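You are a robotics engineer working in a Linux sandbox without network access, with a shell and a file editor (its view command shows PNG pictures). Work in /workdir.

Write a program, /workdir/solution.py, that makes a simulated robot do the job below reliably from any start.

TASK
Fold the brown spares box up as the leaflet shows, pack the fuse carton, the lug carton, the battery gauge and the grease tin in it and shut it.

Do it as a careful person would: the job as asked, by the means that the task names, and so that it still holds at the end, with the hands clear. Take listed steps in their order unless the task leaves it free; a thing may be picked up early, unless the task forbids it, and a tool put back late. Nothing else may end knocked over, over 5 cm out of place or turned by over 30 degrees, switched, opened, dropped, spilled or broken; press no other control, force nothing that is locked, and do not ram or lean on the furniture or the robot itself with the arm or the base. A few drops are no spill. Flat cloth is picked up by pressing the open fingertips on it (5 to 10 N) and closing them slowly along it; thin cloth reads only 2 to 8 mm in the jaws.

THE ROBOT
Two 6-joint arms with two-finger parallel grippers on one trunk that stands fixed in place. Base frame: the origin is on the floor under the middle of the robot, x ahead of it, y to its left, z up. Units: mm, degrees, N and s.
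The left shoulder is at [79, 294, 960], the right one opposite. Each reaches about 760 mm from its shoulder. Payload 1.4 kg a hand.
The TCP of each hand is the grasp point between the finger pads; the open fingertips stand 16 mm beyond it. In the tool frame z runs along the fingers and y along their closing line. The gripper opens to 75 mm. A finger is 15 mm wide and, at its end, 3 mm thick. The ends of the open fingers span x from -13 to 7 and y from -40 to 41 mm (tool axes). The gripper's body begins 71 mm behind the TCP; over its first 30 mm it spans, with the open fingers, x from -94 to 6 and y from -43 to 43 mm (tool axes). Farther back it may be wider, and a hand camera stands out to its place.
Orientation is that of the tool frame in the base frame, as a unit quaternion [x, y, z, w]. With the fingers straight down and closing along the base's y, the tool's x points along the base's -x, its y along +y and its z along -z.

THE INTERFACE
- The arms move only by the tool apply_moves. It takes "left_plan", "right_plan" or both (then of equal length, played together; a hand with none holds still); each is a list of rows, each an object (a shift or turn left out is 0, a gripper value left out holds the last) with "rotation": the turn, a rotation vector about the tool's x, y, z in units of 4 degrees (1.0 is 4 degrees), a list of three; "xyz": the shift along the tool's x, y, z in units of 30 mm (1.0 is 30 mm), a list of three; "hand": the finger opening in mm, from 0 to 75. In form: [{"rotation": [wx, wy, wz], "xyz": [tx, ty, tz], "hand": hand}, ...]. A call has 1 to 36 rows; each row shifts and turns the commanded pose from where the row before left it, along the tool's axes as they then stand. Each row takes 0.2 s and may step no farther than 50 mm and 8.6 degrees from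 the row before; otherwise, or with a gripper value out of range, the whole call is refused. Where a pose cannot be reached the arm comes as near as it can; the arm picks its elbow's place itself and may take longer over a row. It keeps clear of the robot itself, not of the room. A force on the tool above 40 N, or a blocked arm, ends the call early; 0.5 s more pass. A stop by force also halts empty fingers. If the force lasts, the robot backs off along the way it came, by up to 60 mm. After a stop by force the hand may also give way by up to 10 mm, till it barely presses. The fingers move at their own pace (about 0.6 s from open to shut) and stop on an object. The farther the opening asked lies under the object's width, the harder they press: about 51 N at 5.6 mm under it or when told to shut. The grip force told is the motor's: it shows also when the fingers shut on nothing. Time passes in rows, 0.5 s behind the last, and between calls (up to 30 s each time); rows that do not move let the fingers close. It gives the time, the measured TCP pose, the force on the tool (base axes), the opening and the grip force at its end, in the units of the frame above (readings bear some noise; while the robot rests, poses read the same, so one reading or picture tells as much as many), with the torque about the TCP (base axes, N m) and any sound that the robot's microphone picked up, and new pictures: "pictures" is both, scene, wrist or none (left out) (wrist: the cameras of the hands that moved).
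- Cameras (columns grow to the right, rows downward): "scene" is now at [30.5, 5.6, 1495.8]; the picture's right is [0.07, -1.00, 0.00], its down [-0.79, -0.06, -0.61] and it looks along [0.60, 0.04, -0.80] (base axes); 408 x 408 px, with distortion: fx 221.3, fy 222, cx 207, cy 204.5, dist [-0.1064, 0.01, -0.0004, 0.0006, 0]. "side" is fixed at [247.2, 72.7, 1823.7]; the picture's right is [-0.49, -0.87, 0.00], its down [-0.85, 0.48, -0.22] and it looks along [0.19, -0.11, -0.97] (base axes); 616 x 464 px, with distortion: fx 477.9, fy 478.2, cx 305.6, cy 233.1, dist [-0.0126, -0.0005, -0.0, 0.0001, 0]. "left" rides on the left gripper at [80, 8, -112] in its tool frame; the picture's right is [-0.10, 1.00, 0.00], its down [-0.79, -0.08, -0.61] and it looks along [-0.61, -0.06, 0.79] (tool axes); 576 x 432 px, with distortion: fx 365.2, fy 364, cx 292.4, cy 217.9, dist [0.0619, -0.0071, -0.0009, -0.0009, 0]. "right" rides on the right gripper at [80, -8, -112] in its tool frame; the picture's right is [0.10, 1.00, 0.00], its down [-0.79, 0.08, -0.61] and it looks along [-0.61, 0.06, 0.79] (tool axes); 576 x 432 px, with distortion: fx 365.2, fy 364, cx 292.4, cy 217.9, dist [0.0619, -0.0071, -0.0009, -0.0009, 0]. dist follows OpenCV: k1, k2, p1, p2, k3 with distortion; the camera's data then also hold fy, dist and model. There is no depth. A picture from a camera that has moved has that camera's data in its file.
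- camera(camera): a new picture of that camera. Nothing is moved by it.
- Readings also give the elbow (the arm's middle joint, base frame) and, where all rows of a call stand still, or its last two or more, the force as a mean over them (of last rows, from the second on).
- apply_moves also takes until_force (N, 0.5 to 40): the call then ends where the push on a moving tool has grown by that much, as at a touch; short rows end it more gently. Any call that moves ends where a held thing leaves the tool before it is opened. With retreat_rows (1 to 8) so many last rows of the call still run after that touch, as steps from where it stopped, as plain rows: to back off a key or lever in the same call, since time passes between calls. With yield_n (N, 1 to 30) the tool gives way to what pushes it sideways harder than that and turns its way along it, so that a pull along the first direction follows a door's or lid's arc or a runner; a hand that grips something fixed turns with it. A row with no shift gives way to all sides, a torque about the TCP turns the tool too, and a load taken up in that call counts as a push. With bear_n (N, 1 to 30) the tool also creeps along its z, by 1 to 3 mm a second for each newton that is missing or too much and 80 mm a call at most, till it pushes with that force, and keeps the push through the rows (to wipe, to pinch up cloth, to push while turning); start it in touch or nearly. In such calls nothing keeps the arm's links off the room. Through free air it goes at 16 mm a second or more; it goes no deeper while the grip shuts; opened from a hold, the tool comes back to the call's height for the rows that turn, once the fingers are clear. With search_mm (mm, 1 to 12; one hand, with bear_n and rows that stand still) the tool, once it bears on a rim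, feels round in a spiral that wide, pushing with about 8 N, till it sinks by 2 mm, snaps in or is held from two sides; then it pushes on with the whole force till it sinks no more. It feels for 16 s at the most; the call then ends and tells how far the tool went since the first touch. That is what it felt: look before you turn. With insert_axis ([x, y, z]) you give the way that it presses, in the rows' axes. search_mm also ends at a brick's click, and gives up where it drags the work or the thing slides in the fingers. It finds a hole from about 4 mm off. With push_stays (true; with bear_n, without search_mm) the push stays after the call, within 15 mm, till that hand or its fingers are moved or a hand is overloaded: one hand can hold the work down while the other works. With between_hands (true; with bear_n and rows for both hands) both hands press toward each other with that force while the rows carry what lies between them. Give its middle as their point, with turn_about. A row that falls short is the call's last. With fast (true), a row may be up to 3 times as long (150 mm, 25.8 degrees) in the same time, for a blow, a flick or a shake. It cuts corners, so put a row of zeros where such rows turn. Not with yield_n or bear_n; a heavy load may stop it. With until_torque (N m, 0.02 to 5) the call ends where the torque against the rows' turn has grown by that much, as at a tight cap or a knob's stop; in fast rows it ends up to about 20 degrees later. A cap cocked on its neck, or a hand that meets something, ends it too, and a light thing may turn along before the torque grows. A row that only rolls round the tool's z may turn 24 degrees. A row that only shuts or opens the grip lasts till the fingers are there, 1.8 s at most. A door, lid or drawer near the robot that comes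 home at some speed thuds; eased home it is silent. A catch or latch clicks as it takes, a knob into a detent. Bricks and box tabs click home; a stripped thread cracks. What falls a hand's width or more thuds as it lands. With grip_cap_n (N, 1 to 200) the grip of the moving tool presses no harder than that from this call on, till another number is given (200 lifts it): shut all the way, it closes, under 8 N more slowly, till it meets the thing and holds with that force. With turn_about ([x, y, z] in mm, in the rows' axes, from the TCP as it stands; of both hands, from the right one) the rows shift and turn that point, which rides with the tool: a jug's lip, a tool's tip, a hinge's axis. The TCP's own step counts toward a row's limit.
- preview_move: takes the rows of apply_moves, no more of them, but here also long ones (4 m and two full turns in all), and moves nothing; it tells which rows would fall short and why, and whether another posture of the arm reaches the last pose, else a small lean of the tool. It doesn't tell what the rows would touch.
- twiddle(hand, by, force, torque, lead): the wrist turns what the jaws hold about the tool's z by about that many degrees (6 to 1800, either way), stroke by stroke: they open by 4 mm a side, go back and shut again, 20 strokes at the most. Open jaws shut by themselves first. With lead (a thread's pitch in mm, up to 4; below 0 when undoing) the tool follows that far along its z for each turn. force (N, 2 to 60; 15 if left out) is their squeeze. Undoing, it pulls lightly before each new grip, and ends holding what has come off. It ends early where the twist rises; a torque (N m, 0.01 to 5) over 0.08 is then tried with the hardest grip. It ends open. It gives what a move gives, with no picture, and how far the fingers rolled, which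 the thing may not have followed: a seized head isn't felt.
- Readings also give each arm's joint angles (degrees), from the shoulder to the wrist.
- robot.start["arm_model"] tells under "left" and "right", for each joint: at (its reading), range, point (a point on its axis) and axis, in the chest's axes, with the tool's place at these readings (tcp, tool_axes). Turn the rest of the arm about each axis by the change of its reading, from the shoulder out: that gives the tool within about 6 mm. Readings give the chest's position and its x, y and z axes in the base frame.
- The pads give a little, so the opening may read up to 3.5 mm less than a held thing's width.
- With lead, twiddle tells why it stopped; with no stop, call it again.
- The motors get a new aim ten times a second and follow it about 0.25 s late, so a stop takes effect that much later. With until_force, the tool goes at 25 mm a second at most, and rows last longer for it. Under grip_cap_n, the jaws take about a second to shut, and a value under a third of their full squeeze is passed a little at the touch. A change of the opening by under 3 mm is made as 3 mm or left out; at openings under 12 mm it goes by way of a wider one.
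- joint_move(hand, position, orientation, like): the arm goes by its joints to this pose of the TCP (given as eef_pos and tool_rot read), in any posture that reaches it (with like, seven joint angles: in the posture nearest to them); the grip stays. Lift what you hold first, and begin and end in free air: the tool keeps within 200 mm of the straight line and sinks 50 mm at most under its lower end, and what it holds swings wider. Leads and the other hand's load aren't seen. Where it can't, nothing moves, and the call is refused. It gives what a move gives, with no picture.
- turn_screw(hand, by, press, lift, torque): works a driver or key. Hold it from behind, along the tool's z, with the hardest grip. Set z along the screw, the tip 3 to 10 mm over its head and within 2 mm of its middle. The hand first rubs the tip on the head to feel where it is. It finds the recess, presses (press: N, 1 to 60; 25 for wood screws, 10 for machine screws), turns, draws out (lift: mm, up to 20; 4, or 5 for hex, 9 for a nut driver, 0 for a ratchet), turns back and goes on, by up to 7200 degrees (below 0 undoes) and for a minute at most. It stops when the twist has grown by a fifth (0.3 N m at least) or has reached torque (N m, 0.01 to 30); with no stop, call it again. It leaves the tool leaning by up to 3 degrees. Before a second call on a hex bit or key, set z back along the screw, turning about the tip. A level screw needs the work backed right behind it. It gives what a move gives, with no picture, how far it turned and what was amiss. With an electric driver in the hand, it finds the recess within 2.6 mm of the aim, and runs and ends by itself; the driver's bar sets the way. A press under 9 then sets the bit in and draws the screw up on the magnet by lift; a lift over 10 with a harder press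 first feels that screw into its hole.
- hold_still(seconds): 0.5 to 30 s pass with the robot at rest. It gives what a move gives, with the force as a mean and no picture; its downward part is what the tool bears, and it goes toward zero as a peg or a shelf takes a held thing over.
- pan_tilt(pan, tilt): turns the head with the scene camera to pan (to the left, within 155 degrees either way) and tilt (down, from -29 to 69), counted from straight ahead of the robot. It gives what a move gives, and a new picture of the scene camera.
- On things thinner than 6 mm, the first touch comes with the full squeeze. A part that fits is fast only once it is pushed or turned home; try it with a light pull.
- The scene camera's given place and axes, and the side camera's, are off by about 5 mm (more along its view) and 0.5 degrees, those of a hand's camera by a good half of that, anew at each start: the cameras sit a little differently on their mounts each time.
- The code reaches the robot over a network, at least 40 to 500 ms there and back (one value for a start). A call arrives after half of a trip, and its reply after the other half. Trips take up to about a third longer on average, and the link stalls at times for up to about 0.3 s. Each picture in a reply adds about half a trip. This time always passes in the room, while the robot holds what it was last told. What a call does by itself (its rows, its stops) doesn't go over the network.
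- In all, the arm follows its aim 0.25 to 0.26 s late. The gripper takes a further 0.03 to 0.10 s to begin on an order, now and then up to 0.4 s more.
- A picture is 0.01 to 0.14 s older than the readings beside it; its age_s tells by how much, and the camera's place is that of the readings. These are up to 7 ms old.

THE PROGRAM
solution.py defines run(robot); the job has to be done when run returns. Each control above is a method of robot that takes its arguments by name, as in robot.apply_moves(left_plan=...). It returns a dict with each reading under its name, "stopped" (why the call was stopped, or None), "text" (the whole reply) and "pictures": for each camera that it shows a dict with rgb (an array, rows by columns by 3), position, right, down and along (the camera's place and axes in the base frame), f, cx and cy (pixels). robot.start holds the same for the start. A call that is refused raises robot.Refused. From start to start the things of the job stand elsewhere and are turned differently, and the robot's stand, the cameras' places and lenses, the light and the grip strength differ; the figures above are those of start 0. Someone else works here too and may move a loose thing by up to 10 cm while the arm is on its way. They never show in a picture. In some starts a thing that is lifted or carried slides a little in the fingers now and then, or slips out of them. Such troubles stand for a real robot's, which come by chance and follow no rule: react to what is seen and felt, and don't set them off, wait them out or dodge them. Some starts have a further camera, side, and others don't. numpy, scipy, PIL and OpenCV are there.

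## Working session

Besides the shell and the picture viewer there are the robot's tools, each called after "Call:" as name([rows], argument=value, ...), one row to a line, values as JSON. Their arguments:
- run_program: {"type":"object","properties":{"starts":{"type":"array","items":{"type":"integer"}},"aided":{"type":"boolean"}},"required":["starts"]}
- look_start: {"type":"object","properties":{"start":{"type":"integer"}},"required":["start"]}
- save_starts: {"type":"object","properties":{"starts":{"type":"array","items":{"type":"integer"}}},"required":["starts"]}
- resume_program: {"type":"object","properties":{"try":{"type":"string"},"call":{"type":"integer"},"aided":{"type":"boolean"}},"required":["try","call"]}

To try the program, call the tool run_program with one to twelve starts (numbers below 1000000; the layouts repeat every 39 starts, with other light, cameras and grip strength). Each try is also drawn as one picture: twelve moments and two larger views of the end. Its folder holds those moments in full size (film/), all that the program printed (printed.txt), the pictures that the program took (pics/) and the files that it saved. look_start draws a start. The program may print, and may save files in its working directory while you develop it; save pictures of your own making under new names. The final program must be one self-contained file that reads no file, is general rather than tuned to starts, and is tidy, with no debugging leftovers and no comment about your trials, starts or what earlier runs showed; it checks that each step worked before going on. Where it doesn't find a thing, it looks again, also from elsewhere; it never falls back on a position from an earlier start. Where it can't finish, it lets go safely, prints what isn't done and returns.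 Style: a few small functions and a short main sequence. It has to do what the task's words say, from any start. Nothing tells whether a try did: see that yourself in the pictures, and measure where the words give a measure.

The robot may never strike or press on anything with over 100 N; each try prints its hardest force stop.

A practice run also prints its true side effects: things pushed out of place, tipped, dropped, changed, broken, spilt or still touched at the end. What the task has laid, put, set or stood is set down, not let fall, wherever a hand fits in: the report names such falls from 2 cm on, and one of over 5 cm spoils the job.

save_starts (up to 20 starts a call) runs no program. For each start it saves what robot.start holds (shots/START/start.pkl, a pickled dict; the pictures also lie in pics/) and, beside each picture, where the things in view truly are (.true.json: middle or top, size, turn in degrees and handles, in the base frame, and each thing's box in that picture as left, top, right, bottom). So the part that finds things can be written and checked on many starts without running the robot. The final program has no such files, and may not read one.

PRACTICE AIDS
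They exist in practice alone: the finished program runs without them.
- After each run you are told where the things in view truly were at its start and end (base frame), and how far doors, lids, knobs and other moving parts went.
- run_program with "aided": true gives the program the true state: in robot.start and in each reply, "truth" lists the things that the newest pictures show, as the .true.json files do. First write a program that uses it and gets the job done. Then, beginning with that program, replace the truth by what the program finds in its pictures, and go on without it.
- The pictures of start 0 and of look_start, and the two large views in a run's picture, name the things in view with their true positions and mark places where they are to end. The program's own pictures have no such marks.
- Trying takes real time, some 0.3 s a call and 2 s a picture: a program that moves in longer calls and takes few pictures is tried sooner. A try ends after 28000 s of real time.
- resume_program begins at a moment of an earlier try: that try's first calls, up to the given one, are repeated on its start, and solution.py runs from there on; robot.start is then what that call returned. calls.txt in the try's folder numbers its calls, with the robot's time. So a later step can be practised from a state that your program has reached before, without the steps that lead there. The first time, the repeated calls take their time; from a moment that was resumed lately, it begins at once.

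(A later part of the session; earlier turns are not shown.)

```bash
cd /workdir && wc -l src/*.py && cat src/a_geom.py src/b_arm.py src/c_box.py
```

```text
   182 src/a_geom.py
   170 src/b_arm.py
   139 src/c_box.py
   201 src/d_see.py
   106 src/e_find.py
   190 src/f_plan.py
    56 src/g_move.py
    75 src/h_cal.py
   294 src/i_fold.py
   343 src/j_roll.py
    91 src/k_items.py
   183 src/l_pack.py
   179 src/m_work.py
    31 src/n_start.py
    15 src/z_main.py
  2255 total
import itertools
import re
from contextlib import suppress
from copy import copy
from functools import partial

import cv2
import numpy as np
from scipy.optimize import least_squares
from scipy.sparse.csgraph import dijkstra
from scipy.spatial.transform import Rotation

# ---------------------------------------------------------------- geometry

TABLE = 740.0
EX, EY, EZ = np.eye(3)
ZERO = np.zeros(3)
DOWN = np.diag([-1.0, 1.0, -1.0])


class Trouble(Exception):
    """A step that could not be done."""


def vec(*v):
    return np.array(v, float)


def norm(v):
    return np.sqrt(dot(v, v))


def unit(v):
    return v / (norm(v)[..., None] + 1e-12)


def dot(a, b):
    return np.einsum('...i,...i->...', a, b)


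def cross(a, b):
    return a[..., (1, 2, 0)] * b[..., (2, 0, 1)] - a[..., (2, 0, 1)] * b[..., (1, 2, 0)]


def apply(R, v):
    return dot(R, np.asarray(v)[..., None, :])


def least(*values):
    return np.min(np.broadcast_arrays(*values), axis=0)


def sind(a):
    return np.sin(np.radians(a))


def cosd(a):
    return np.cos(np.radians(a))


def wrap(angle):
    return (angle + 180) % 360 - 180


def turned(w):
    """Rotation matrix of a rotation vector in degrees."""
    w = np.radians(np.asarray(w, float))
    if w.ndim == 1:
        return cv2.Rodrigues(w)[0]
    return Rotation.from_rotvec(w.reshape(-1, 3)).as_matrix().reshape(w.shape + (3,))


def turn_of(R):
    return np.degrees(Rotation.from_matrix(R).as_rotvec())


def frame(z, x):
    z = unit(np.asarray(z, float))
    x = unit(x - np.dot(x, z) * z)
    return np.c_[x, cross(z, x), z]


# ---------------------------------------------------------------- arm model
# Joints: yaw, shoulder, elbow, wrist pitch, wrist yaw, roll (degrees, alike for both arms).
# These functions also take whole arrays of poses.

UPPER, FORE, CRANK = 263.9, 252.2, 13.8
LOWEST, HIGHEST = vec(-110, -60, 22, -88, -88, -118), vec(110, 118, 172, 88, 88, 118)
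STIFFNESS = np.radians(vec(80, 80, 80, 10, 10, 10))
FRICTION = vec(.25, .83, .58, .43, .47, .4)
MASSES = np.triu(np.tile(vec(0, 1.47, .98, .47, .4, .65), (6, 1)))


def chain(root, q):
    """TCP place and axes, and each joint's place and axis."""
    yaw, lift, elbow, pitch, swing, roll = (q[..., i, None] for i in range(6))
    out, n = cosd(yaw) * EX + sind(yaw) * EY, cosd(yaw) * EY - sind(yaw) * EX
    upper, fore, d = (sind(a) * out + cosd(a) * EZ for a in (lift, lift + elbow - CRANK, lift + elbow + pitch))
    points = root + np.stack([0 * d, 20 * out, UPPER * upper, FORE * fore, 74 * d, 0 * d], -2).cumsum(-2)
    z, x0 = cosd(swing) * d + sind(swing) * n, cross(n, d)
    x = cosd(roll) * x0 + sind(roll) * cross(z, x0)
    return (points[..., 4, :] + 166 * z + 44.5 * x, np.stack([x, cross(z, x), z], -1), points,
            np.stack([EZ + 0 * n, n, n, n, -x0, z], -2))


def joints(root, p, R):
    """Joint angles for a TCP pose; out of reach, the elbow's angle goes on below its limit."""
    x, z = R[..., 0], R[..., 2]
    w = p - 44.5 * x - 166 * z - root
    out = unit(w * (1, 1, 0))
    n = cross(EZ, out)
    d = unit(z - dot(z, n)[..., None] * n)
    r, h, x0 = dot(w - 74 * d, out) - 20, w[..., 2] - 74 * d[..., 2], cross(n, d)
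    bend = (r * r + h * h - UPPER ** 2 - FORE ** 2) / (2 * UPPER * FORE)
    elbow = np.arccos(np.clip(bend, -1, 1)) - np.clip(bend - 1, 0, 1)
    lift = np.arctan2(r, h) - np.arctan2(FORE * np.sin(elbow), UPPER + FORE * np.cos(elbow))
    pitch = np.arctan2(dot(d, out), d[..., 2]) % (2 * np.pi)
    q = [np.arctan2(out[..., 1], out[..., 0]), lift, elbow, pitch - lift - elbow,
         np.arcsin(np.clip(dot(z, n), -1, 1)), np.arctan2(dot(x, cross(z, x0)), dot(x, x0))]
    return np.degrees(np.stack(q, -1)) + vec(0, 0, CRANK, -CRANK, 0, 0)


def joint_margin(q):
    return (np.minimum(q - LOWEST, HIGHEST - q) * vec(1, 1, .6, 1, 1, 1)).min(-1)


def weight_torque(links):
    _, R, P, axes = links
    centres = np.concatenate([P[..., :1, :], (P[..., 1:4, :] + P[..., 2:5, :]) / 2,
                              P[..., 4:, :] + vec(10, 75)[:, None] * R[..., None, :, 2]], -2)
    return 9.81e-3 * cross(MASSES @ centres - MASSES.sum(1)[:, None] * P, axes)[..., 2]


def finger_balls():
    """One finger as balls (x, y outward from its pad, z, radius) in the tool frame."""
    balls = []
    for z, x0, x1, thick in ((13, -2, 3, 3), (0, -10, 3, 5), (-15, -19, 2, 8), (-32, -32, 0, 13),
                             (-48, -52, -2, 18), (-64, -84, -4, 22)):
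        for x in np.linspace(x0, x1, max(2, int((x1 - x0) / 12) + 1)):
            r = thick * (1 - .6 * (x1 - x) / (x1 - x0 + 20)) / 2
            balls.append((x, r, z, r + 1))
    return np.array(balls)


FINGERS = np.vstack([finger_balls(), finger_balls() * vec(1, -1, 1, 1)])
PALM = np.array([(x, y, -82, 15) for x in (-82, -57, -32, -7) for y in (-32, 0, 32)]
                + [(-44.5, 0, z, 31) for z in (-110, -135, -160)]
                + [(80, 0, -112, 22), (50, 0, -114, 9), (25, 0, -115, 9), (0, 0, -116, 9), (-85, 0, -112, 20)])
HAND = np.vstack([FINGERS, PALM])
HAND_OUTLINE = np.array([(3, 2, 13, 3), (3, -2, 13, 3), (-82, 32, -82, 15), (-82, -32, -82, 15), (-7, 32, -82, 15),
                         (-7, -32, -82, 15), (80, 0, -112, 22)])


def with_radii(centres, radii):
    return np.concatenate([centres, np.broadcast_to(radii, centres.shape[:-1])[..., None]], -1)


def hand_balls(p, R, opening, hand=HAND):
    spread = (np.sign(hand[:, 1]) * (hand[:, 2] > -70))[:, None] * EY * np.asarray(opening)[..., None, None] / 2
    return with_radii(p[..., None, :] + (hand[:, :3] + spread) @ np.swapaxes(R, -1, -2), hand[:, 3])


def arm_balls(links, opening, hand=HAND):
    """The hand, wrist and forearm as balls (x, y, z, radius)."""
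    p, R, P, axes = links
    elbow, pitch, swing, m = P[..., 2, :], P[..., 3, :], P[..., 4, :], axes[..., 4, :]
    rest = [swing, swing + 40 * m, swing + 55 * m, pitch + 35 * m + (swing - pitch) / 3]
    rest += [pitch + (elbow - pitch) * t for t in ((0, .2, .4, .6, .8, 1) if hand is HAND else (0,))]
    radii = ([33, 33, 32, 28] + [38] * 6)[:len(rest)]
    return np.concatenate([hand_balls(p, R, opening, hand), with_radii(np.stack(rest, -2), radii)], -2)


def gap(balls, others):
    """How far each set of balls keeps from one other set."""
    a, b = balls[..., :3], others.reshape(-1, 4)
    far = np.sqrt(np.abs(dot(a, a)[..., None] + dot(b[:, :3], b[:, :3]) - 2 * a @ b[:, :3].T))
    return ((far - b[:, 3]).min(-1, initial=999) - balls[..., 3]).min(-1)


def trunk_gap(balls):
    ahead, over = np.maximum(balls[..., 0] - 160, 0), np.maximum(abs(balls[..., 2] - 875) - 25, 0)
    return (np.hypot(ahead, over) - balls[..., 3]).min(-1)
# ---------------------------------------------------------------- arm control

TIP = vec(3, 0, 16)
FLEX = vec(0, .06, .2, .26, .25, .25)
BACKLASH = vec(.13, .07, .02, .05, .04, .07)
ROOTS = {'left': vec(60, 300, 960), 'right': vec(60, -300, 960)}
PARKED = {'left': vec(26, 1, 92, 79, -28, 64), 'right': vec(-26, 1, 92, 79, 28, -64)}
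STILL = dict(xyz=[0, 0, 0])


class Step:
    """A true tool pose with its opening, and the force and moment (N m) that the tool is to exert there."""

    def __init__(self, p, R, opening, force=ZERO, moment=ZERO):
        self.p, self.R, self.opening, self.force, self.moment = self.parts = p, R, opening, force, moment

    def __getitem__(self, index):
        return Step(*(part[index] for part in self.parts))

    def tip(self, finger=0):
        """The end of one finger (-1 or 1 along the tool's y), or the middle between them."""
        return self.p + self.R @ (TIP + finger * (self.opening / 2 + HALF) * EY)

    def but(self, shift=ZERO, opening=None):
        """The step without its load, shifted or opened otherwise."""
        return Step(self.p + shift, self.R, self.opening if opening is None else opening)

    def back(self, distance):
        """The step without its load, drawn back along the fingers."""
        return self.but(-distance * self.R[..., 2])

    def pushing(self, force, at=None, moment=ZERO):
        lever = ((self.tip() if at is None else at) - self.p) / 1000
        return Step(self.p, self.R, self.opening, self.force + force, self.moment + moment + cross(lever, force))


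def stack(steps):
    return Step(*(np.array(part, float) for part in zip(*(step.parts for step in steps))))


def with_tip(point, R, opening, finger=0):
    return Step(point - Step(ZERO, R, opening).tip(finger), R, opening)


class Arm:
    """One arm, driven in true poses: its joint offsets, give and friction are allowed for."""

    def __init__(self, robot, side):
        self.robot, self.side, self.root = robot, side, ROOTS[side]
        self.offset, self.flex, self.mount = np.zeros(6), FLEX.copy(), np.zeros(6)
        self.droop, self.slack, self.clicked, self.taken = np.zeros(6), np.zeros(6), False, None
        self.home = Step(*chain(self.root, PARKED[side])[:2], 75)
        self.parked = self.balls(self.home, HAND_OUTLINE)[2:]
        self.read(robot.start)
        self.rebase()
        self.told, self.grip, self.gains, self.creep = min(self.width, 75.0), 0, 1, 0
        view = View(robot.start['pictures'][side])
        self.camera = self.R.T @ view.R, self.R.T @ (view.t - self.p)

    def read(self, reply):
        self.reply, self.p = reply, np.array(reply[self.side + '_eef_pos'])
        self.R = Rotation.from_quat(reply[self.side + '_tool_rot']).as_matrix()
        self.width = reply[self.side + '_gripper_width']
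        self.clicked |= 'click' in reply['text']
        self.q = joints(ROOTS[self.side], self.p, self.R)

    def rebase(self):
        """Carry on from the measured pose, as the robot does after a stop."""
        self.sent, self.aim, self.wish, self.torque = (self.p, self.R), self.q, self.q, np.zeros(6)
        self.step = self.pose()

    def joint_error(self, q, torque, slack):
        load = weight_torque(chain(ZERO, q)) - .55 * torque
        return self.offset + self.flex * load + .07 * np.tanh(load / .1) - BACKLASH * slack

    def pose(self):
        return Step(*chain(self.root, self.q + self.joint_error(self.q, self.torque, self.slack))[:2], self.width)

    def angles(self, step):
        return joints(self.root, step.p, step.R)

    def load(self, step):
        p, _, points, axes = chain(self.root, self.angles(step))
        return dot(axes, cross(p[..., None, :] - points, step.force[..., None, :]) / 1000 + step.moment[..., None, :])

    def aims(self, step):
        """The joint angles that the motors are told for a step."""
        q, torque = self.angles(step), self.load(step)
        return q - self.joint_error(q, torque, 0) + torque / STIFFNESS

    def balls(self, step, hand=HAND):
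        return arm_balls(chain(self.root, self.angles(step)), step.opening, hand)

    def aimed_balls(self, step):
        """Where the robot believes that it is sending the arm."""
        return arm_balls(chain(ROOTS[self.side], self.aims(step)), step.opening)

    def rows(self, q, torque, opening, fast):
        """Rows that bring the true joint angles to q while the joints exert this torque."""
        wish = q - self.joint_error(q, torque, 0)
        aim = wish + torque / STIFFNESS
        self.slack = np.clip(self.slack + (aim - self.aim) / .1, -1, 1)
        self.aim, self.torque, self.wish = aim, torque, wish + BACKLASH * self.slack
        told = np.clip(aim + (FRICTION + BACKLASH) * self.slack - self.droop, LOWEST + .5, HIGHEST - .5)
        (p0, R0), (p, R) = self.sent, chain(ROOTS[self.side], told)[:2]
        self.sent, w = (p, R), turn_of(R0.T @ R)
        if self.grip:
            self.told = 0.0
        elif abs(opening - self.told) >= 3.05:
            self.told = float(np.clip(opening, 0, 75))
        n = int(max(norm(p - p0) / 48, norm(w) / 8.4) / (3 if fast else 1)) + 1
        return [dict(xyz=((R0 @ turned(w * i / n)).T @ (p - p0) / n / 30).tolist(), rotation=(w / n / 4).tolist(),
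                     hand=self.told) for i in range(n)]

    def plan(self, step, pace):
        """Rows along a straight line to a step; pace is in mm a row."""
        a, self.step, rows = self.step, step, []
        w, t0, t1 = turn_of(step.R @ a.R.T), self.torque, self.load(step)
        n = int(max(norm(step.tip() - a.tip()), 4.5 * norm(w), 3 * abs(t1 - t0).max()) / pace) + 1
        for s in np.arange(1, n + 1) / n:
            between = with_tip(a.tip() + s * (step.tip() - a.tip()), turned(s * w) @ a.R, 0)
            rows += self.rows(self.angles(between), t0 + s * (t1 - t0), a.opening + s * (step.opening - a.opening), pace > 48)
        return rows

    def go(self, *steps, pace=12):
        play({self: steps}, pace)

    def wait(self, rows=4):
        self.go(*[self.step] * rows)


def send(plans, fast=False):
    """Play rows for one or both arms and let them come to rest; gives the row at which card left the jaws, if any."""
    robot, count = next(iter(plans)).robot, max(map(len, plans.values())) + 2
    for i in range(0, count, 36):
        n = min(36, count - i)
        rows = {arm.side + '_plan': (r[i:i + n] + [STILL] * n)[:n] for arm, r in plans.items()}
        try:
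            reply = robot.apply_moves(pictures='none', grip_cap_n=max(arm.grip for arm in plans) or 200, fast=fast, **rows)
            ended = reply['stopped'] or 'out of reach' in reply['text'] and 'out of reach'
        except robot.Refused as refusal:
            reply, ended = robot.hold_still(seconds=.5), str(refusal)
        for arm in next(iter(plans)).pair:
            arm.read(reply)
            if ended:
                arm.rebase()
        slipped = ended and re.search(r'row (\d+).*left the tool', ended)
        if slipped:
            return i + int(slipped[1])
        if ended:
            raise Trouble('a move was cut short: ' + ended)


def play(paths, pace=12):
    """Move arms through their steps, in time with each other."""
    for _ in range(3):
        plans, ends = {arm: [] for arm in paths}, []
        for steps in zip(*paths.values()):
            for arm, step in zip(paths, steps):
                plans[arm] += arm.plan(step, pace)
            ends.append(max(map(len, plans.values())))
            for rows in plans.values():
                rows += [STILL] * (ends[-1] - len(rows))
        held = {other: other.step for other in arm.pair if other not in paths}
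        stop = send(plans, pace > 48)
        if not stop:
            return
        for other, step in held.items():
            send({other: other.plan(step, 6)})
        paths = {arm: steps[np.searchsorted(ends[:-1], stop):] for arm, steps in paths.items()}
# ---------------------------------------------------------------- the box
# Box frame: origin on the table under the middle of the base, lid toward +y, front wall toward -y.

HALF = 1.5


def make_panels():
    """name: (parent, hinge point, hinge axis, outline when flat)"""
    def both(*pts):
        return list(pts) + [(-x, y) for x, y in pts[::-1]]
    panels = {'base': (None, (0, 0), (1, 0), both((96.5, -76.5), (96.5, 76.5))),
              'front': ('base', (0, -76.5), (-1, 0), both((96.5, -124.7), (96.5, -76.5))),
              'top': ('front', (0, -124.7), (-1, 0), both((92.9, -131.4), (92.9, -124.7))),
              'inner': ('top', (0, -131.4), (-1, 0), both((90, -178), (92.8, -131.4))),
              'back': ('base', (0, 76.5), (1, 0), both((96, 76.5), (96, 124.6))),
              'lid': ('back', (0, 124.6), (1, 0), both((92, 124.6), (92, 267.6))),
              'flap': ('lid', (0, 267.6), (1, 0), both((86, 267.6), (75, 307)))}
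    for s in (1, -1):
        for name, parent, hinge, axis, outline in (
                ('side', 'base', (96.5, 0), (0, -s), [(96.5, -73.3), (144.5, -73.3), (144.5, 73.3), (96.5, 73.3)]),
                ('front ear', ('side', s), (120, -73.3), (-1, 0),
                 [(99.5, -133.5), (132, -133.5), (142.5, -115), (142.5, -73.3), (99.5, -73.3)]),
                ('back ear', ('side', s), (120, 73.3), (1, 0),
                 [(99.5, 73.3), (142.5, 73.3), (142.5, 109), (132, 127.5), (99.5, 127.5)]),
                ('wing', 'lid', (92, 211), (0, -s),
                 [(92, 130.5), (103.5, 135.5), (115, 146), (124.3, 160.8), (131, 176), (131, 246), (92, 260)])):
            panels[name, s] = (parent, (s * hinge[0], hinge[1]), axis, [(s * x, y) for x, y in outline[::s]])
    return {name: (parent, vec(*hinge, HALF), vec(*axis, 0), np.array([(x, y, HALF) for x, y in outline]))
            for name, (parent, hinge, axis, outline) in panels.items()}


PANELS = make_panels()
AREAS = {name: cv2.contourArea(panel[3][:, :2].astype(np.float32)) for name, panel in PANELS.items()}


def lineage(name):
    """A panel and those that it hangs on."""
    return [name] + lineage(PANELS[name][0]) if name else []


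def title(name):
    return name if isinstance(name, str) else ('right ' if name[1] > 0 else 'left ') + name[0]


def make_edges(step=4):
    """Points along the panels' edges (panel number, place, way out), and the lines that bound each panel."""
    found, bounds = [], np.tile(vec(0, 0, -1), (len(PANELS), 7, 1))
    for k, (name, (_, _, _, outline)) in enumerate(PANELS.items()):
        for i, (a, b) in enumerate(zip(outline, np.roll(outline, -1, 0))):
            out, n = unit(cross(b - a, EZ)), max(1, int((norm(b - a) - 3) / step))
            bounds[k, i] = *out[:2], -out @ a
            for p in a + unit(b - a) * (1.5 + (np.arange(n)[:, None] + .5) / n * (norm(b - a) - 3)):
                tab = abs(abs(p[0]) - 52.5) if name == 'inner' and i == 3 else 99
                if not 15.5 < tab < 19.5:
                    found.append((k, *(p + out * 2.7 * (tab < 16)), *out))
    for s in (1, -1):
        for x in np.arange(37, 70, step):
            found += [(0, s * x, -73.5, HALF, 0, 1, 0), (0, s * x, -68.5, HALF, 0, -1, 0)]
        found += [(0, s * 34, -71, HALF, s, 0, 0), (0, s * 72, -71, HALF, -s, 0, 0)]
    found = np.array(found)
    return found[:, 0].astype(int), found[:, 1:4], found[:, 4:], bounds


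EDGE_PANEL, EDGE_AT, EDGE_OUT, BOUNDS = make_edges()


class Box:
    """Where the box lies and how far each crease is folded (degrees)."""

    def __init__(self, x, y, yaw, angles=()):
        self.x, self.y, self.yaw = self.place = x, y, yaw
        self.t, self.R = vec(x, y, TABLE), turned(yaw * EZ)
        self.angles = {**dict.fromkeys(PANELS, 0), **dict(angles)}
        self.frames = {None: (self.R, self.t)}
        for name, (parent, hinge, axis, _) in PANELS.items():
            Q, (R, t) = turned(axis * self.angles[name]), self.frames[parent]
            self.frames[name] = (R @ Q, t + R @ (hinge - Q @ hinge))
        del self.frames[None]
        self.turns, self.shifts = map(np.array, zip(*self.frames.values()))

    def moved(self, x, y, yaw):
        return Box(x, y, yaw, self.angles)

    def bent(self, angles):
        return Box(*self.place, {**self.angles, **angles})

    def at(self, x, y, z=0, panel='base'):
        """Where a point of the flat blank now is."""
        R, t = self.frames[panel]
        return t + R @ vec(x, y, z)

    def spots(self, places):
        """Points on top of the base, or of what lies on it."""
        return np.array([self.at(*place) + 2 * HALF * EZ for place in places])

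    def way(self, x, y, z=0, panel='base'):
        return self.frames[panel][0] @ vec(x, y, z)

    def outline(self, name):
        R, t = self.frames[name]
        return PANELS[name][3] @ R.T + t

    def flat(self):
        """The panels that lie on the table."""
        return [name for name in PANELS if self.outline(name)[:, 2].max() < TABLE + 9]

    def corners(self):
        return np.vstack([self.outline(name) for name in PANELS])

    def edges(self):
        R = self.turns[EDGE_PANEL]
        return apply(R, EDGE_AT) + self.shifts[EDGE_PANEL], apply(R, EDGE_OUT), R[:, :, 2]

    def beyond(self, eye, points):
        """How far behind each point the line of sight first meets card."""
        origin, rays = (eye - self.shifts)[:, None] @ self.turns, unit(points - eye) @ self.turns
        far = (HALF - origin[..., 2]) / (rays[..., 2] + 1e-12)
        hit = (origin + far[..., None] * rays) * (1, 1, 0) + EZ
        inside = ((BOUNDS @ hit.swapaxes(1, 2)).max(1) < 0) & (far > 0)
        inside[0] &= (abs(abs(hit[0, :, 0]) - 53) > 19) | (abs(hit[0, :, 1] + 71) > 2.5)
        return np.where(inside, far, np.inf).min(0) - norm(points - eye)

    def contours(self, eye, table_edge=-np.inf):
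        """Which edge points are seen against the table, and which against the floor or other card."""
        P, out, _ = self.edges()
        behind = np.minimum(self.beyond(eye, P + 2 * out), self.beyond(eye, P + 4 * out))
        shown = (self.beyond(eye, P - 2 * out) > -2) & (behind > 8)
        on_table = eye[0] + (P[:, 0] - eye[0]) * (eye[2] - TABLE) / (eye[2] - P[:, 2]) > table_edge
        return shown & (behind == np.inf) & on_table, shown & ((behind < np.inf) | ~on_table)

    def gap(self, balls, skip=()):
        """How far each set of balls (x, y, z, radius) keeps from the card."""
        found = np.full(balls.shape[:-2], 999.)
        for name, (R, t) in self.frames.items():
            if name not in skip:
                outline, flat = PANELS[name][3], (balls[..., :3] - t) @ R
                far = norm(flat - flat.clip(outline.min(0), outline.max(0)))
                found = np.minimum(found, (far - balls[..., 3]).min(-1, initial=999) - HALF)
        return found
```

```bash
cd /workdir && cat src/f_plan.py src/g_move.py
```

```text
# ---------------------------------------------------------------- planning: which arm, which way, and where the box has to lie

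PRESS_TILTS, PRESS_TURNS = map(np.array, zip(*(
    (tilt, frame(turned(az * EZ) @ vec(sind(tilt), 0, -cosd(tilt)), turned(roll * EZ) @ EX))
    for tilt in (0, 15, 30, 45) for az in range(0, 360, 45 if tilt else 360) for roll in range(0, 360, 45))))
ENOUGH, AMPLE = 5, 18


class Task:
    """One thing to do to the box. Its ways are (cost, way); path gives a way's key steps; result, the angles after it.

    It builds on the tasks in after, and merely lets those in behind go first."""
    touches, after, behind, hold, held, result, tried, tries, finished = (), (), (), 0, None, {}, (), 4, False

    def ready(self):
        return all(task.finished for task in (*self.after, *self.behind))

    def costs(self):
        """What each arm and way costs; one that was tried before costs more."""
        return np.array([[cost + 4 * self.tried.count((i, k)) for k, (cost, _) in enumerate(self.ways)] for i in (0, 1)])

    def swept(self, box):
        """The box as it comes nearest to the hand that holds it down."""
        return box

    def limits(self, world, places):
        """The most room that each place, arm and way can have, for the sake of what else is to be done."""
        return 30

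    def footing(self, way):
        """Points of the box frame that have to lie on the table."""
        return [(0, 0)]


def arm_room(world, arm, steps, hand=HAND_OUTLINE, items=None):
    """How far an arm keeps from its joints' limits, its trunk, the other arm and the things on the table at each step."""
    balls, items = arm.balls(steps, hand), world.item_balls() if items is None else items
    low = np.where(balls[..., 3] > 14, balls[..., 2] - balls[..., 3] - (balls[..., 3] > 25) * 15, np.inf).min(-1)
    aims, spring = arm.aims(steps), arm.load(steps) / STIFFNESS
    give = norm(chain(arm.root, arm.angles(steps) + spring)[0] - steps.p)
    return least(2 * joint_margin(aims) + 2, 2 * joint_margin(aims - spring) + 4, (118 - give) / 2.5, trunk_gap(balls) - 18,
                 trunk_gap(arm_balls(chain(ROOTS[arm.side], aims), steps.opening, hand)) - 12,
                 3 * (low - TABLE) + 3, world.table.leaflet_gap(balls) - 10, 2 * gap(balls, items) + 10,
                 gap(balls, world.other(arm).parked) - 30, 30)


def placed(places, points, free=False):
    """Box frame points, or free vectors, for each of many places (x, y, yaw) of the box."""
    moved = np.einsum('pij,...j->p...i', turned(places[:, 2:] * EZ), points)
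    return moved if free else moved + (places * (1, 1, 0)).reshape((-1,) + (1,) * (points.ndim - 1) + (3,))


def unplaced(places, balls):
    """Each place's set of balls in the frame of the box that lies there."""
    return with_radii((balls[..., :3] - (places * (1, 1, 0))[:, None]) @ turned(places[:, 2:] * EZ), balls[..., 3])


def way_rooms(world, task, places):
    """The room that each place, arm and way leaves for a task."""
    box, ready = world.box.moved(0, 0, 0), task.ready()
    steps = stack([stack(task.path(box, way)) for _, way in task.ways])
    fixed = 3 * box.gap(hand_balls(*steps.parts[:3]), task.touches).min(-1) + 12 if ready else 30
    footing = placed(places, np.array([[(x, y, 0) for x, y in task.footing(way)] for _, way in task.ways]))
    fixed = np.minimum(fixed, footing[..., 0].min(-1) - world.table.edge)
    steps = Step(placed(places, steps.p), placed(places, steps.R.swapaxes(-1, -2), True).swapaxes(-1, -2),
                 np.broadcast_to(steps.opening, (len(places),) + steps.opening.shape),
                 placed(places, steps.force, True), placed(places, steps.moment, True))
    rooms = np.full((len(places), 2, len(task.ways)), -99.)
    for i, arm in enumerate(world.arms):
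        near = np.nonzero((fixed > 0) & (joint_margin(arm.angles(steps)).min(-1) > -3))
        if len(near[0]):
            wrist = arm.balls(steps[near], HAND_OUTLINE)[:, :, len(HAND_OUTLINE):].reshape(len(near[0]), -1, 4)
            rooms[:, i][near] = least(fixed[near], arm_room(world, arm, steps[near]).min(-1),
                                      2 * box.gap(unplaced(places[near[0]], wrist), box.flat()))
    return np.minimum(rooms, task.limits(world, places))


def presses(world, arm, box, tips, force, items=None):
    """Steps with which a shut hand can press on these points, their room and their cost."""
    spot, turn = np.indices((len(tips), len(PRESS_TURNS))).reshape(2, -1)
    R, force = PRESS_TURNS[turn], np.tile(-force * EZ, (len(spot), 1))
    steps = Step(tips[spot] - R @ TIP, R, 0. * spot, force, cross(R @ TIP, force) / 1000)
    near = (joint_margin(arm.angles(steps)) > 0) & (tips[spot, 0] > world.table.edge + 12)
    steps, cost = steps[near], (.15 * PRESS_TILTS[turn] + .5 * spot)[near]
    return steps, least(arm_room(world, arm, steps, items=items), arm_room(world, arm, steps.but(60 * EZ), items=items),
                        2 * box.gap(arm.balls(steps)[:, ::2], box.flat())), cost


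def apart(arm, steps, other, other_steps):
    """The room between two arms, as they stand and as they are aimed."""
    return np.minimum(gap(arm.balls(steps), other.balls(other_steps)) - 12,
                      gap(arm.aimed_balls(steps), other.aimed_balls(other_steps)) - 20)


def best_hold(world, box, task, arm, way):
    """The best step for the other hand to hold the box down with, and its room."""
    holder, path = world.other(arm), stack(task.path(box, way)[:task.held])
    swept = task.swept(box)
    steps, room, cost = presses(world, holder, swept, box.spots(task.holds(box, way)), task.hold)
    room = np.minimum(room, gap(holder.balls(steps, HAND_OUTLINE), arm.balls(path, HAND_OUTLINE)) - 25)
    best = np.argsort(cost - room)[:25]
    if not len(best):
        return None, -99
    room = least(room[best], apart(holder, steps[best], arm, path), 2 * swept.gap(holder.balls(steps[best]), box.flat()))
    if task.held:
        room = least(room, *(apart(holder, steps[best].back(d), arm, path[-1:]) for d in (0, 55)))
    k = np.argmax(room - cost[best] * (room > ENOUGH))
    return steps[best[k]], room[k]


def best_plan(world, box, task, need):
    """The numbers of the arm and the way, and the other hand's hold, to do a task where this box lies; or None."""
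    rooms = way_rooms(world, task, vec(*box.place)[None])[0]
    order = np.argsort((task.costs() - rooms).ravel())
    for i, k in [ik for ik in zip(*np.unravel_index(order, rooms.shape)) if rooms[ik] >= need][:4]:
        hold, room = best_hold(world, box, task, world.arms[i], task.ways[k][1]) if task.hold else (None, need)
        if room >= need:
            return i, k, hold


def lying_room(world, places):
    """For places of the box: the room to the leaflet, to the table's edge and the trunk, and to each loose item."""
    box = world.box.moved(0, 0, 0)
    corners = placed(places, box.corners())
    weight = placed(places, np.average([box.outline(n).mean(0) for n in PANELS], 0, [AREAS[n] for n in PANELS]))
    firm = least(weight[:, 0] - 45, places[:, 0] - 55) - world.table.edge
    clear = np.minimum(norm(corners[..., :2]).min(-1) - 130, trunk_gap(with_radii(corners, 20)))
    return (world.table.leaflet_gap(with_radii(corners, 25)), np.minimum(firm, clear),
            box.gap(unplaced(places, world.item_balls())[:, :, None]))


def slide_length(start, places):
    change = places - start
    return np.hypot(norm(change[..., :2]), 4 * wrap(change[..., 2]))


def open_places(world):
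    """Places where the box can lie, and how many ways each leaves to take it by a side; a flat blank is hard to turn."""
    box, edge, shift = world.box, world.table.edge, world.rng.uniform(0, 1, 2) * (20, 40)
    places = np.array(list(itertools.product(np.arange(max(edge + 55, 250), min(edge + 340, 620), 20) + shift[0],
                                             np.arange(-320, 300, 40) + shift[1],
                                             box.yaw + (np.arange(0, 360, 15) if handles(box) else np.arange(-30, 31, 15)))))
    places = places[np.minimum(*lying_room(world, places)[:2]) > 0]
    grips = [(way_rooms(world, handle, places) > ENOUGH + 6).sum((1, 2)) for handle in handles(box)]
    grips = sum(grips) if grips else np.where(places[:, 2] == box.yaw, 9, .05)
    return places[grips > 0], grips[grips > 0]


class Routes:
    """The shortest ways to slide the box to the open places, round loose items where that can be done."""

    def __init__(self, world):
        places, grips = open_places(world)
        self.places = np.vstack([world.box.place, *world.heading, places])
        steps, self.items = slide_length(self.places[:, None], self.places), lying_room(world, self.places)[2]
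        tolls = 4 * (self.items < 0).sum(1) + np.r_[[1] * (1 + len(world.heading)), 1 + 3 / grips]
        near = steps < 95
        near[0] = steps[0] < np.sort(steps[0])[:8][-1] + 40
        self.far, self.previous = dijkstra((steps + 1) * tolls * near, indices=0, return_predecessors=True)

    def path(self, k):
        """The box's places on the way to the k-th."""
        stops = [k]
        while stops[-1] > 0:
            stops.append(self.previous[stops[-1]])
        stops = self.places[stops[::-1]]
        stops[:, 2] = np.unwrap(stops[:, 2], period=360)
        gone = np.r_[0, slide_length(stops[:-1], stops[1:]).cumsum()]
        path = np.transpose([np.interp(np.linspace(0, gone[-1], int(gone[-1] / 35) + 3), gone, part) for part in stops.T])
        for _ in range(2):
            path[1:-1] = (path[:-2] + path[1:-1] + path[2:]) / 3
        return path


def good_places(world, tasks, routes):
    """The numbers of the places where a task that is due can be done, those that suit most tasks first."""
    box, places = world.box, routes.places
    rooms = np.array([way_rooms(world, task, places).max((1, 2)) for task in tasks])
    ready = np.array([task.ready() for task in tasks])
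    score = np.where(ready, 1, .4) @ np.interp(rooms, (ENOUGH, AMPLE, 30), (0, 1, 1.1))
    score -= 1.2 * (routes.items < 40).sum(1) + np.minimum(routes.far, 9000) / 650
    for need, count in ((AMPLE, 25), (ENOUGH + 4, 120)):
        fresh = (rooms[ready] >= need).any(0) & (routes.far > 0) & (routes.far < np.inf)
        for _ in range(min(count, fresh.sum())):
            k = np.argmax(score + 99 * fresh)
            if fresh[k] and any(best_plan(world, box.moved(*places[k]), task, need * .7)
                                for task, room in zip(tasks, rooms[:, k]) if room >= need and task.ready()):
                yield k
                fresh &= slide_length(places[k], places) > 110
            fresh[k] = False
# ---------------------------------------------------------------- moving the arms and the box

def route(world, arm, goal, wide):
    """Steps through free air to a goal, keeping wider of the box by so much."""
    other, start, end = world.other(arm), arm.angles(arm.step), arm.angles(goal)
    others = np.vstack([other.balls(other.step), other.aimed_balls(other.step)])
    count = int(abs((end - start) * vec(1, 1, 1, .5, .5, .4)).max() / 4) + 3
    s, rng, best = np.linspace(0, 1, count)[:, None], np.random.default_rng(0), (-99, None)
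    for tries, spread in ((1, 0), (30, .6), (40, 1.2), (60, 2.2)):
        bends = spread * rng.normal(size=(2, tries, 1, 6)) * vec(8, 8, 8, 12, 12, 25)
        q = start + s * (end - start) + sind(180 * s) * (bends[0] + spread * vec(0, -8, -4, 10, 0, 0))
        q += sind(360 * s) * bends[1] / 2
        openings = np.tile(arm.step.opening + s[:, 0] * (goal.opening - arm.step.opening), (tries, 1))
        steps = Step(*chain(arm.root, q)[:2], openings, 0 * q[..., :3], 0 * q[..., :3])
        balls = arm.balls(steps)
        room = least(arm_room(world, arm, steps, HAND), gap(balls, others) - 20, world.box.gap(balls) - 5 - wide,
                     (balls[..., 2] - balls[..., 3]).min(-1) - TABLE - 20 - wide)
        spare = room.min(1) - min(12, room[0, 0] - 2, room[0, -1] - 2)
        if spare.max() > best[0]:
            best = spare.max(), steps[spare.argmax()]
        if best[0] >= 0:
            break
    if best[0] < -10:
        raise Trouble('there is no free way for the %s arm' % arm.side)
    return [best[1][i] for i in range(1, count)]


def travel(world, arm, goal, wide=0):
    arm.go(*route(world, arm, goal, wide), pace=32 - .5 * wide)


def approach(world, arm, goal, wide=0):
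    """Travel to a place over the box; gives the box as the hand sees it from there."""
    travel(world, arm, goal, wide)
    return world.look(arm)


def park(world, *arms):
    """Bring arms out of the way, and the robot's aim for them back in step with ours."""
    for arm in arms:
        if norm(arm.step.p - arm.home.p) > 10:
            travel(world, arm, arm.home)
        if abs(arm.q - arm.wish).max() > 2:
            arm.read(arm.robot.joint_move(hand=arm.side, position=arm.sent[0].tolist(),
                                          orientation=Rotation.from_matrix(arm.sent[1]).as_quat().tolist()))


def press_down(world, arm, step):
    """Bring a shut hand down on the card."""
    approach(world, arm, step.but(60 * EZ))
    arm.go(step.but(6 * EZ), pace=15)
    arm.go(step.but(), step, pace=4)


def lift_off(arm):
    arm.go(arm.step.but(), arm.step.but(60 * EZ), pace=10)
```

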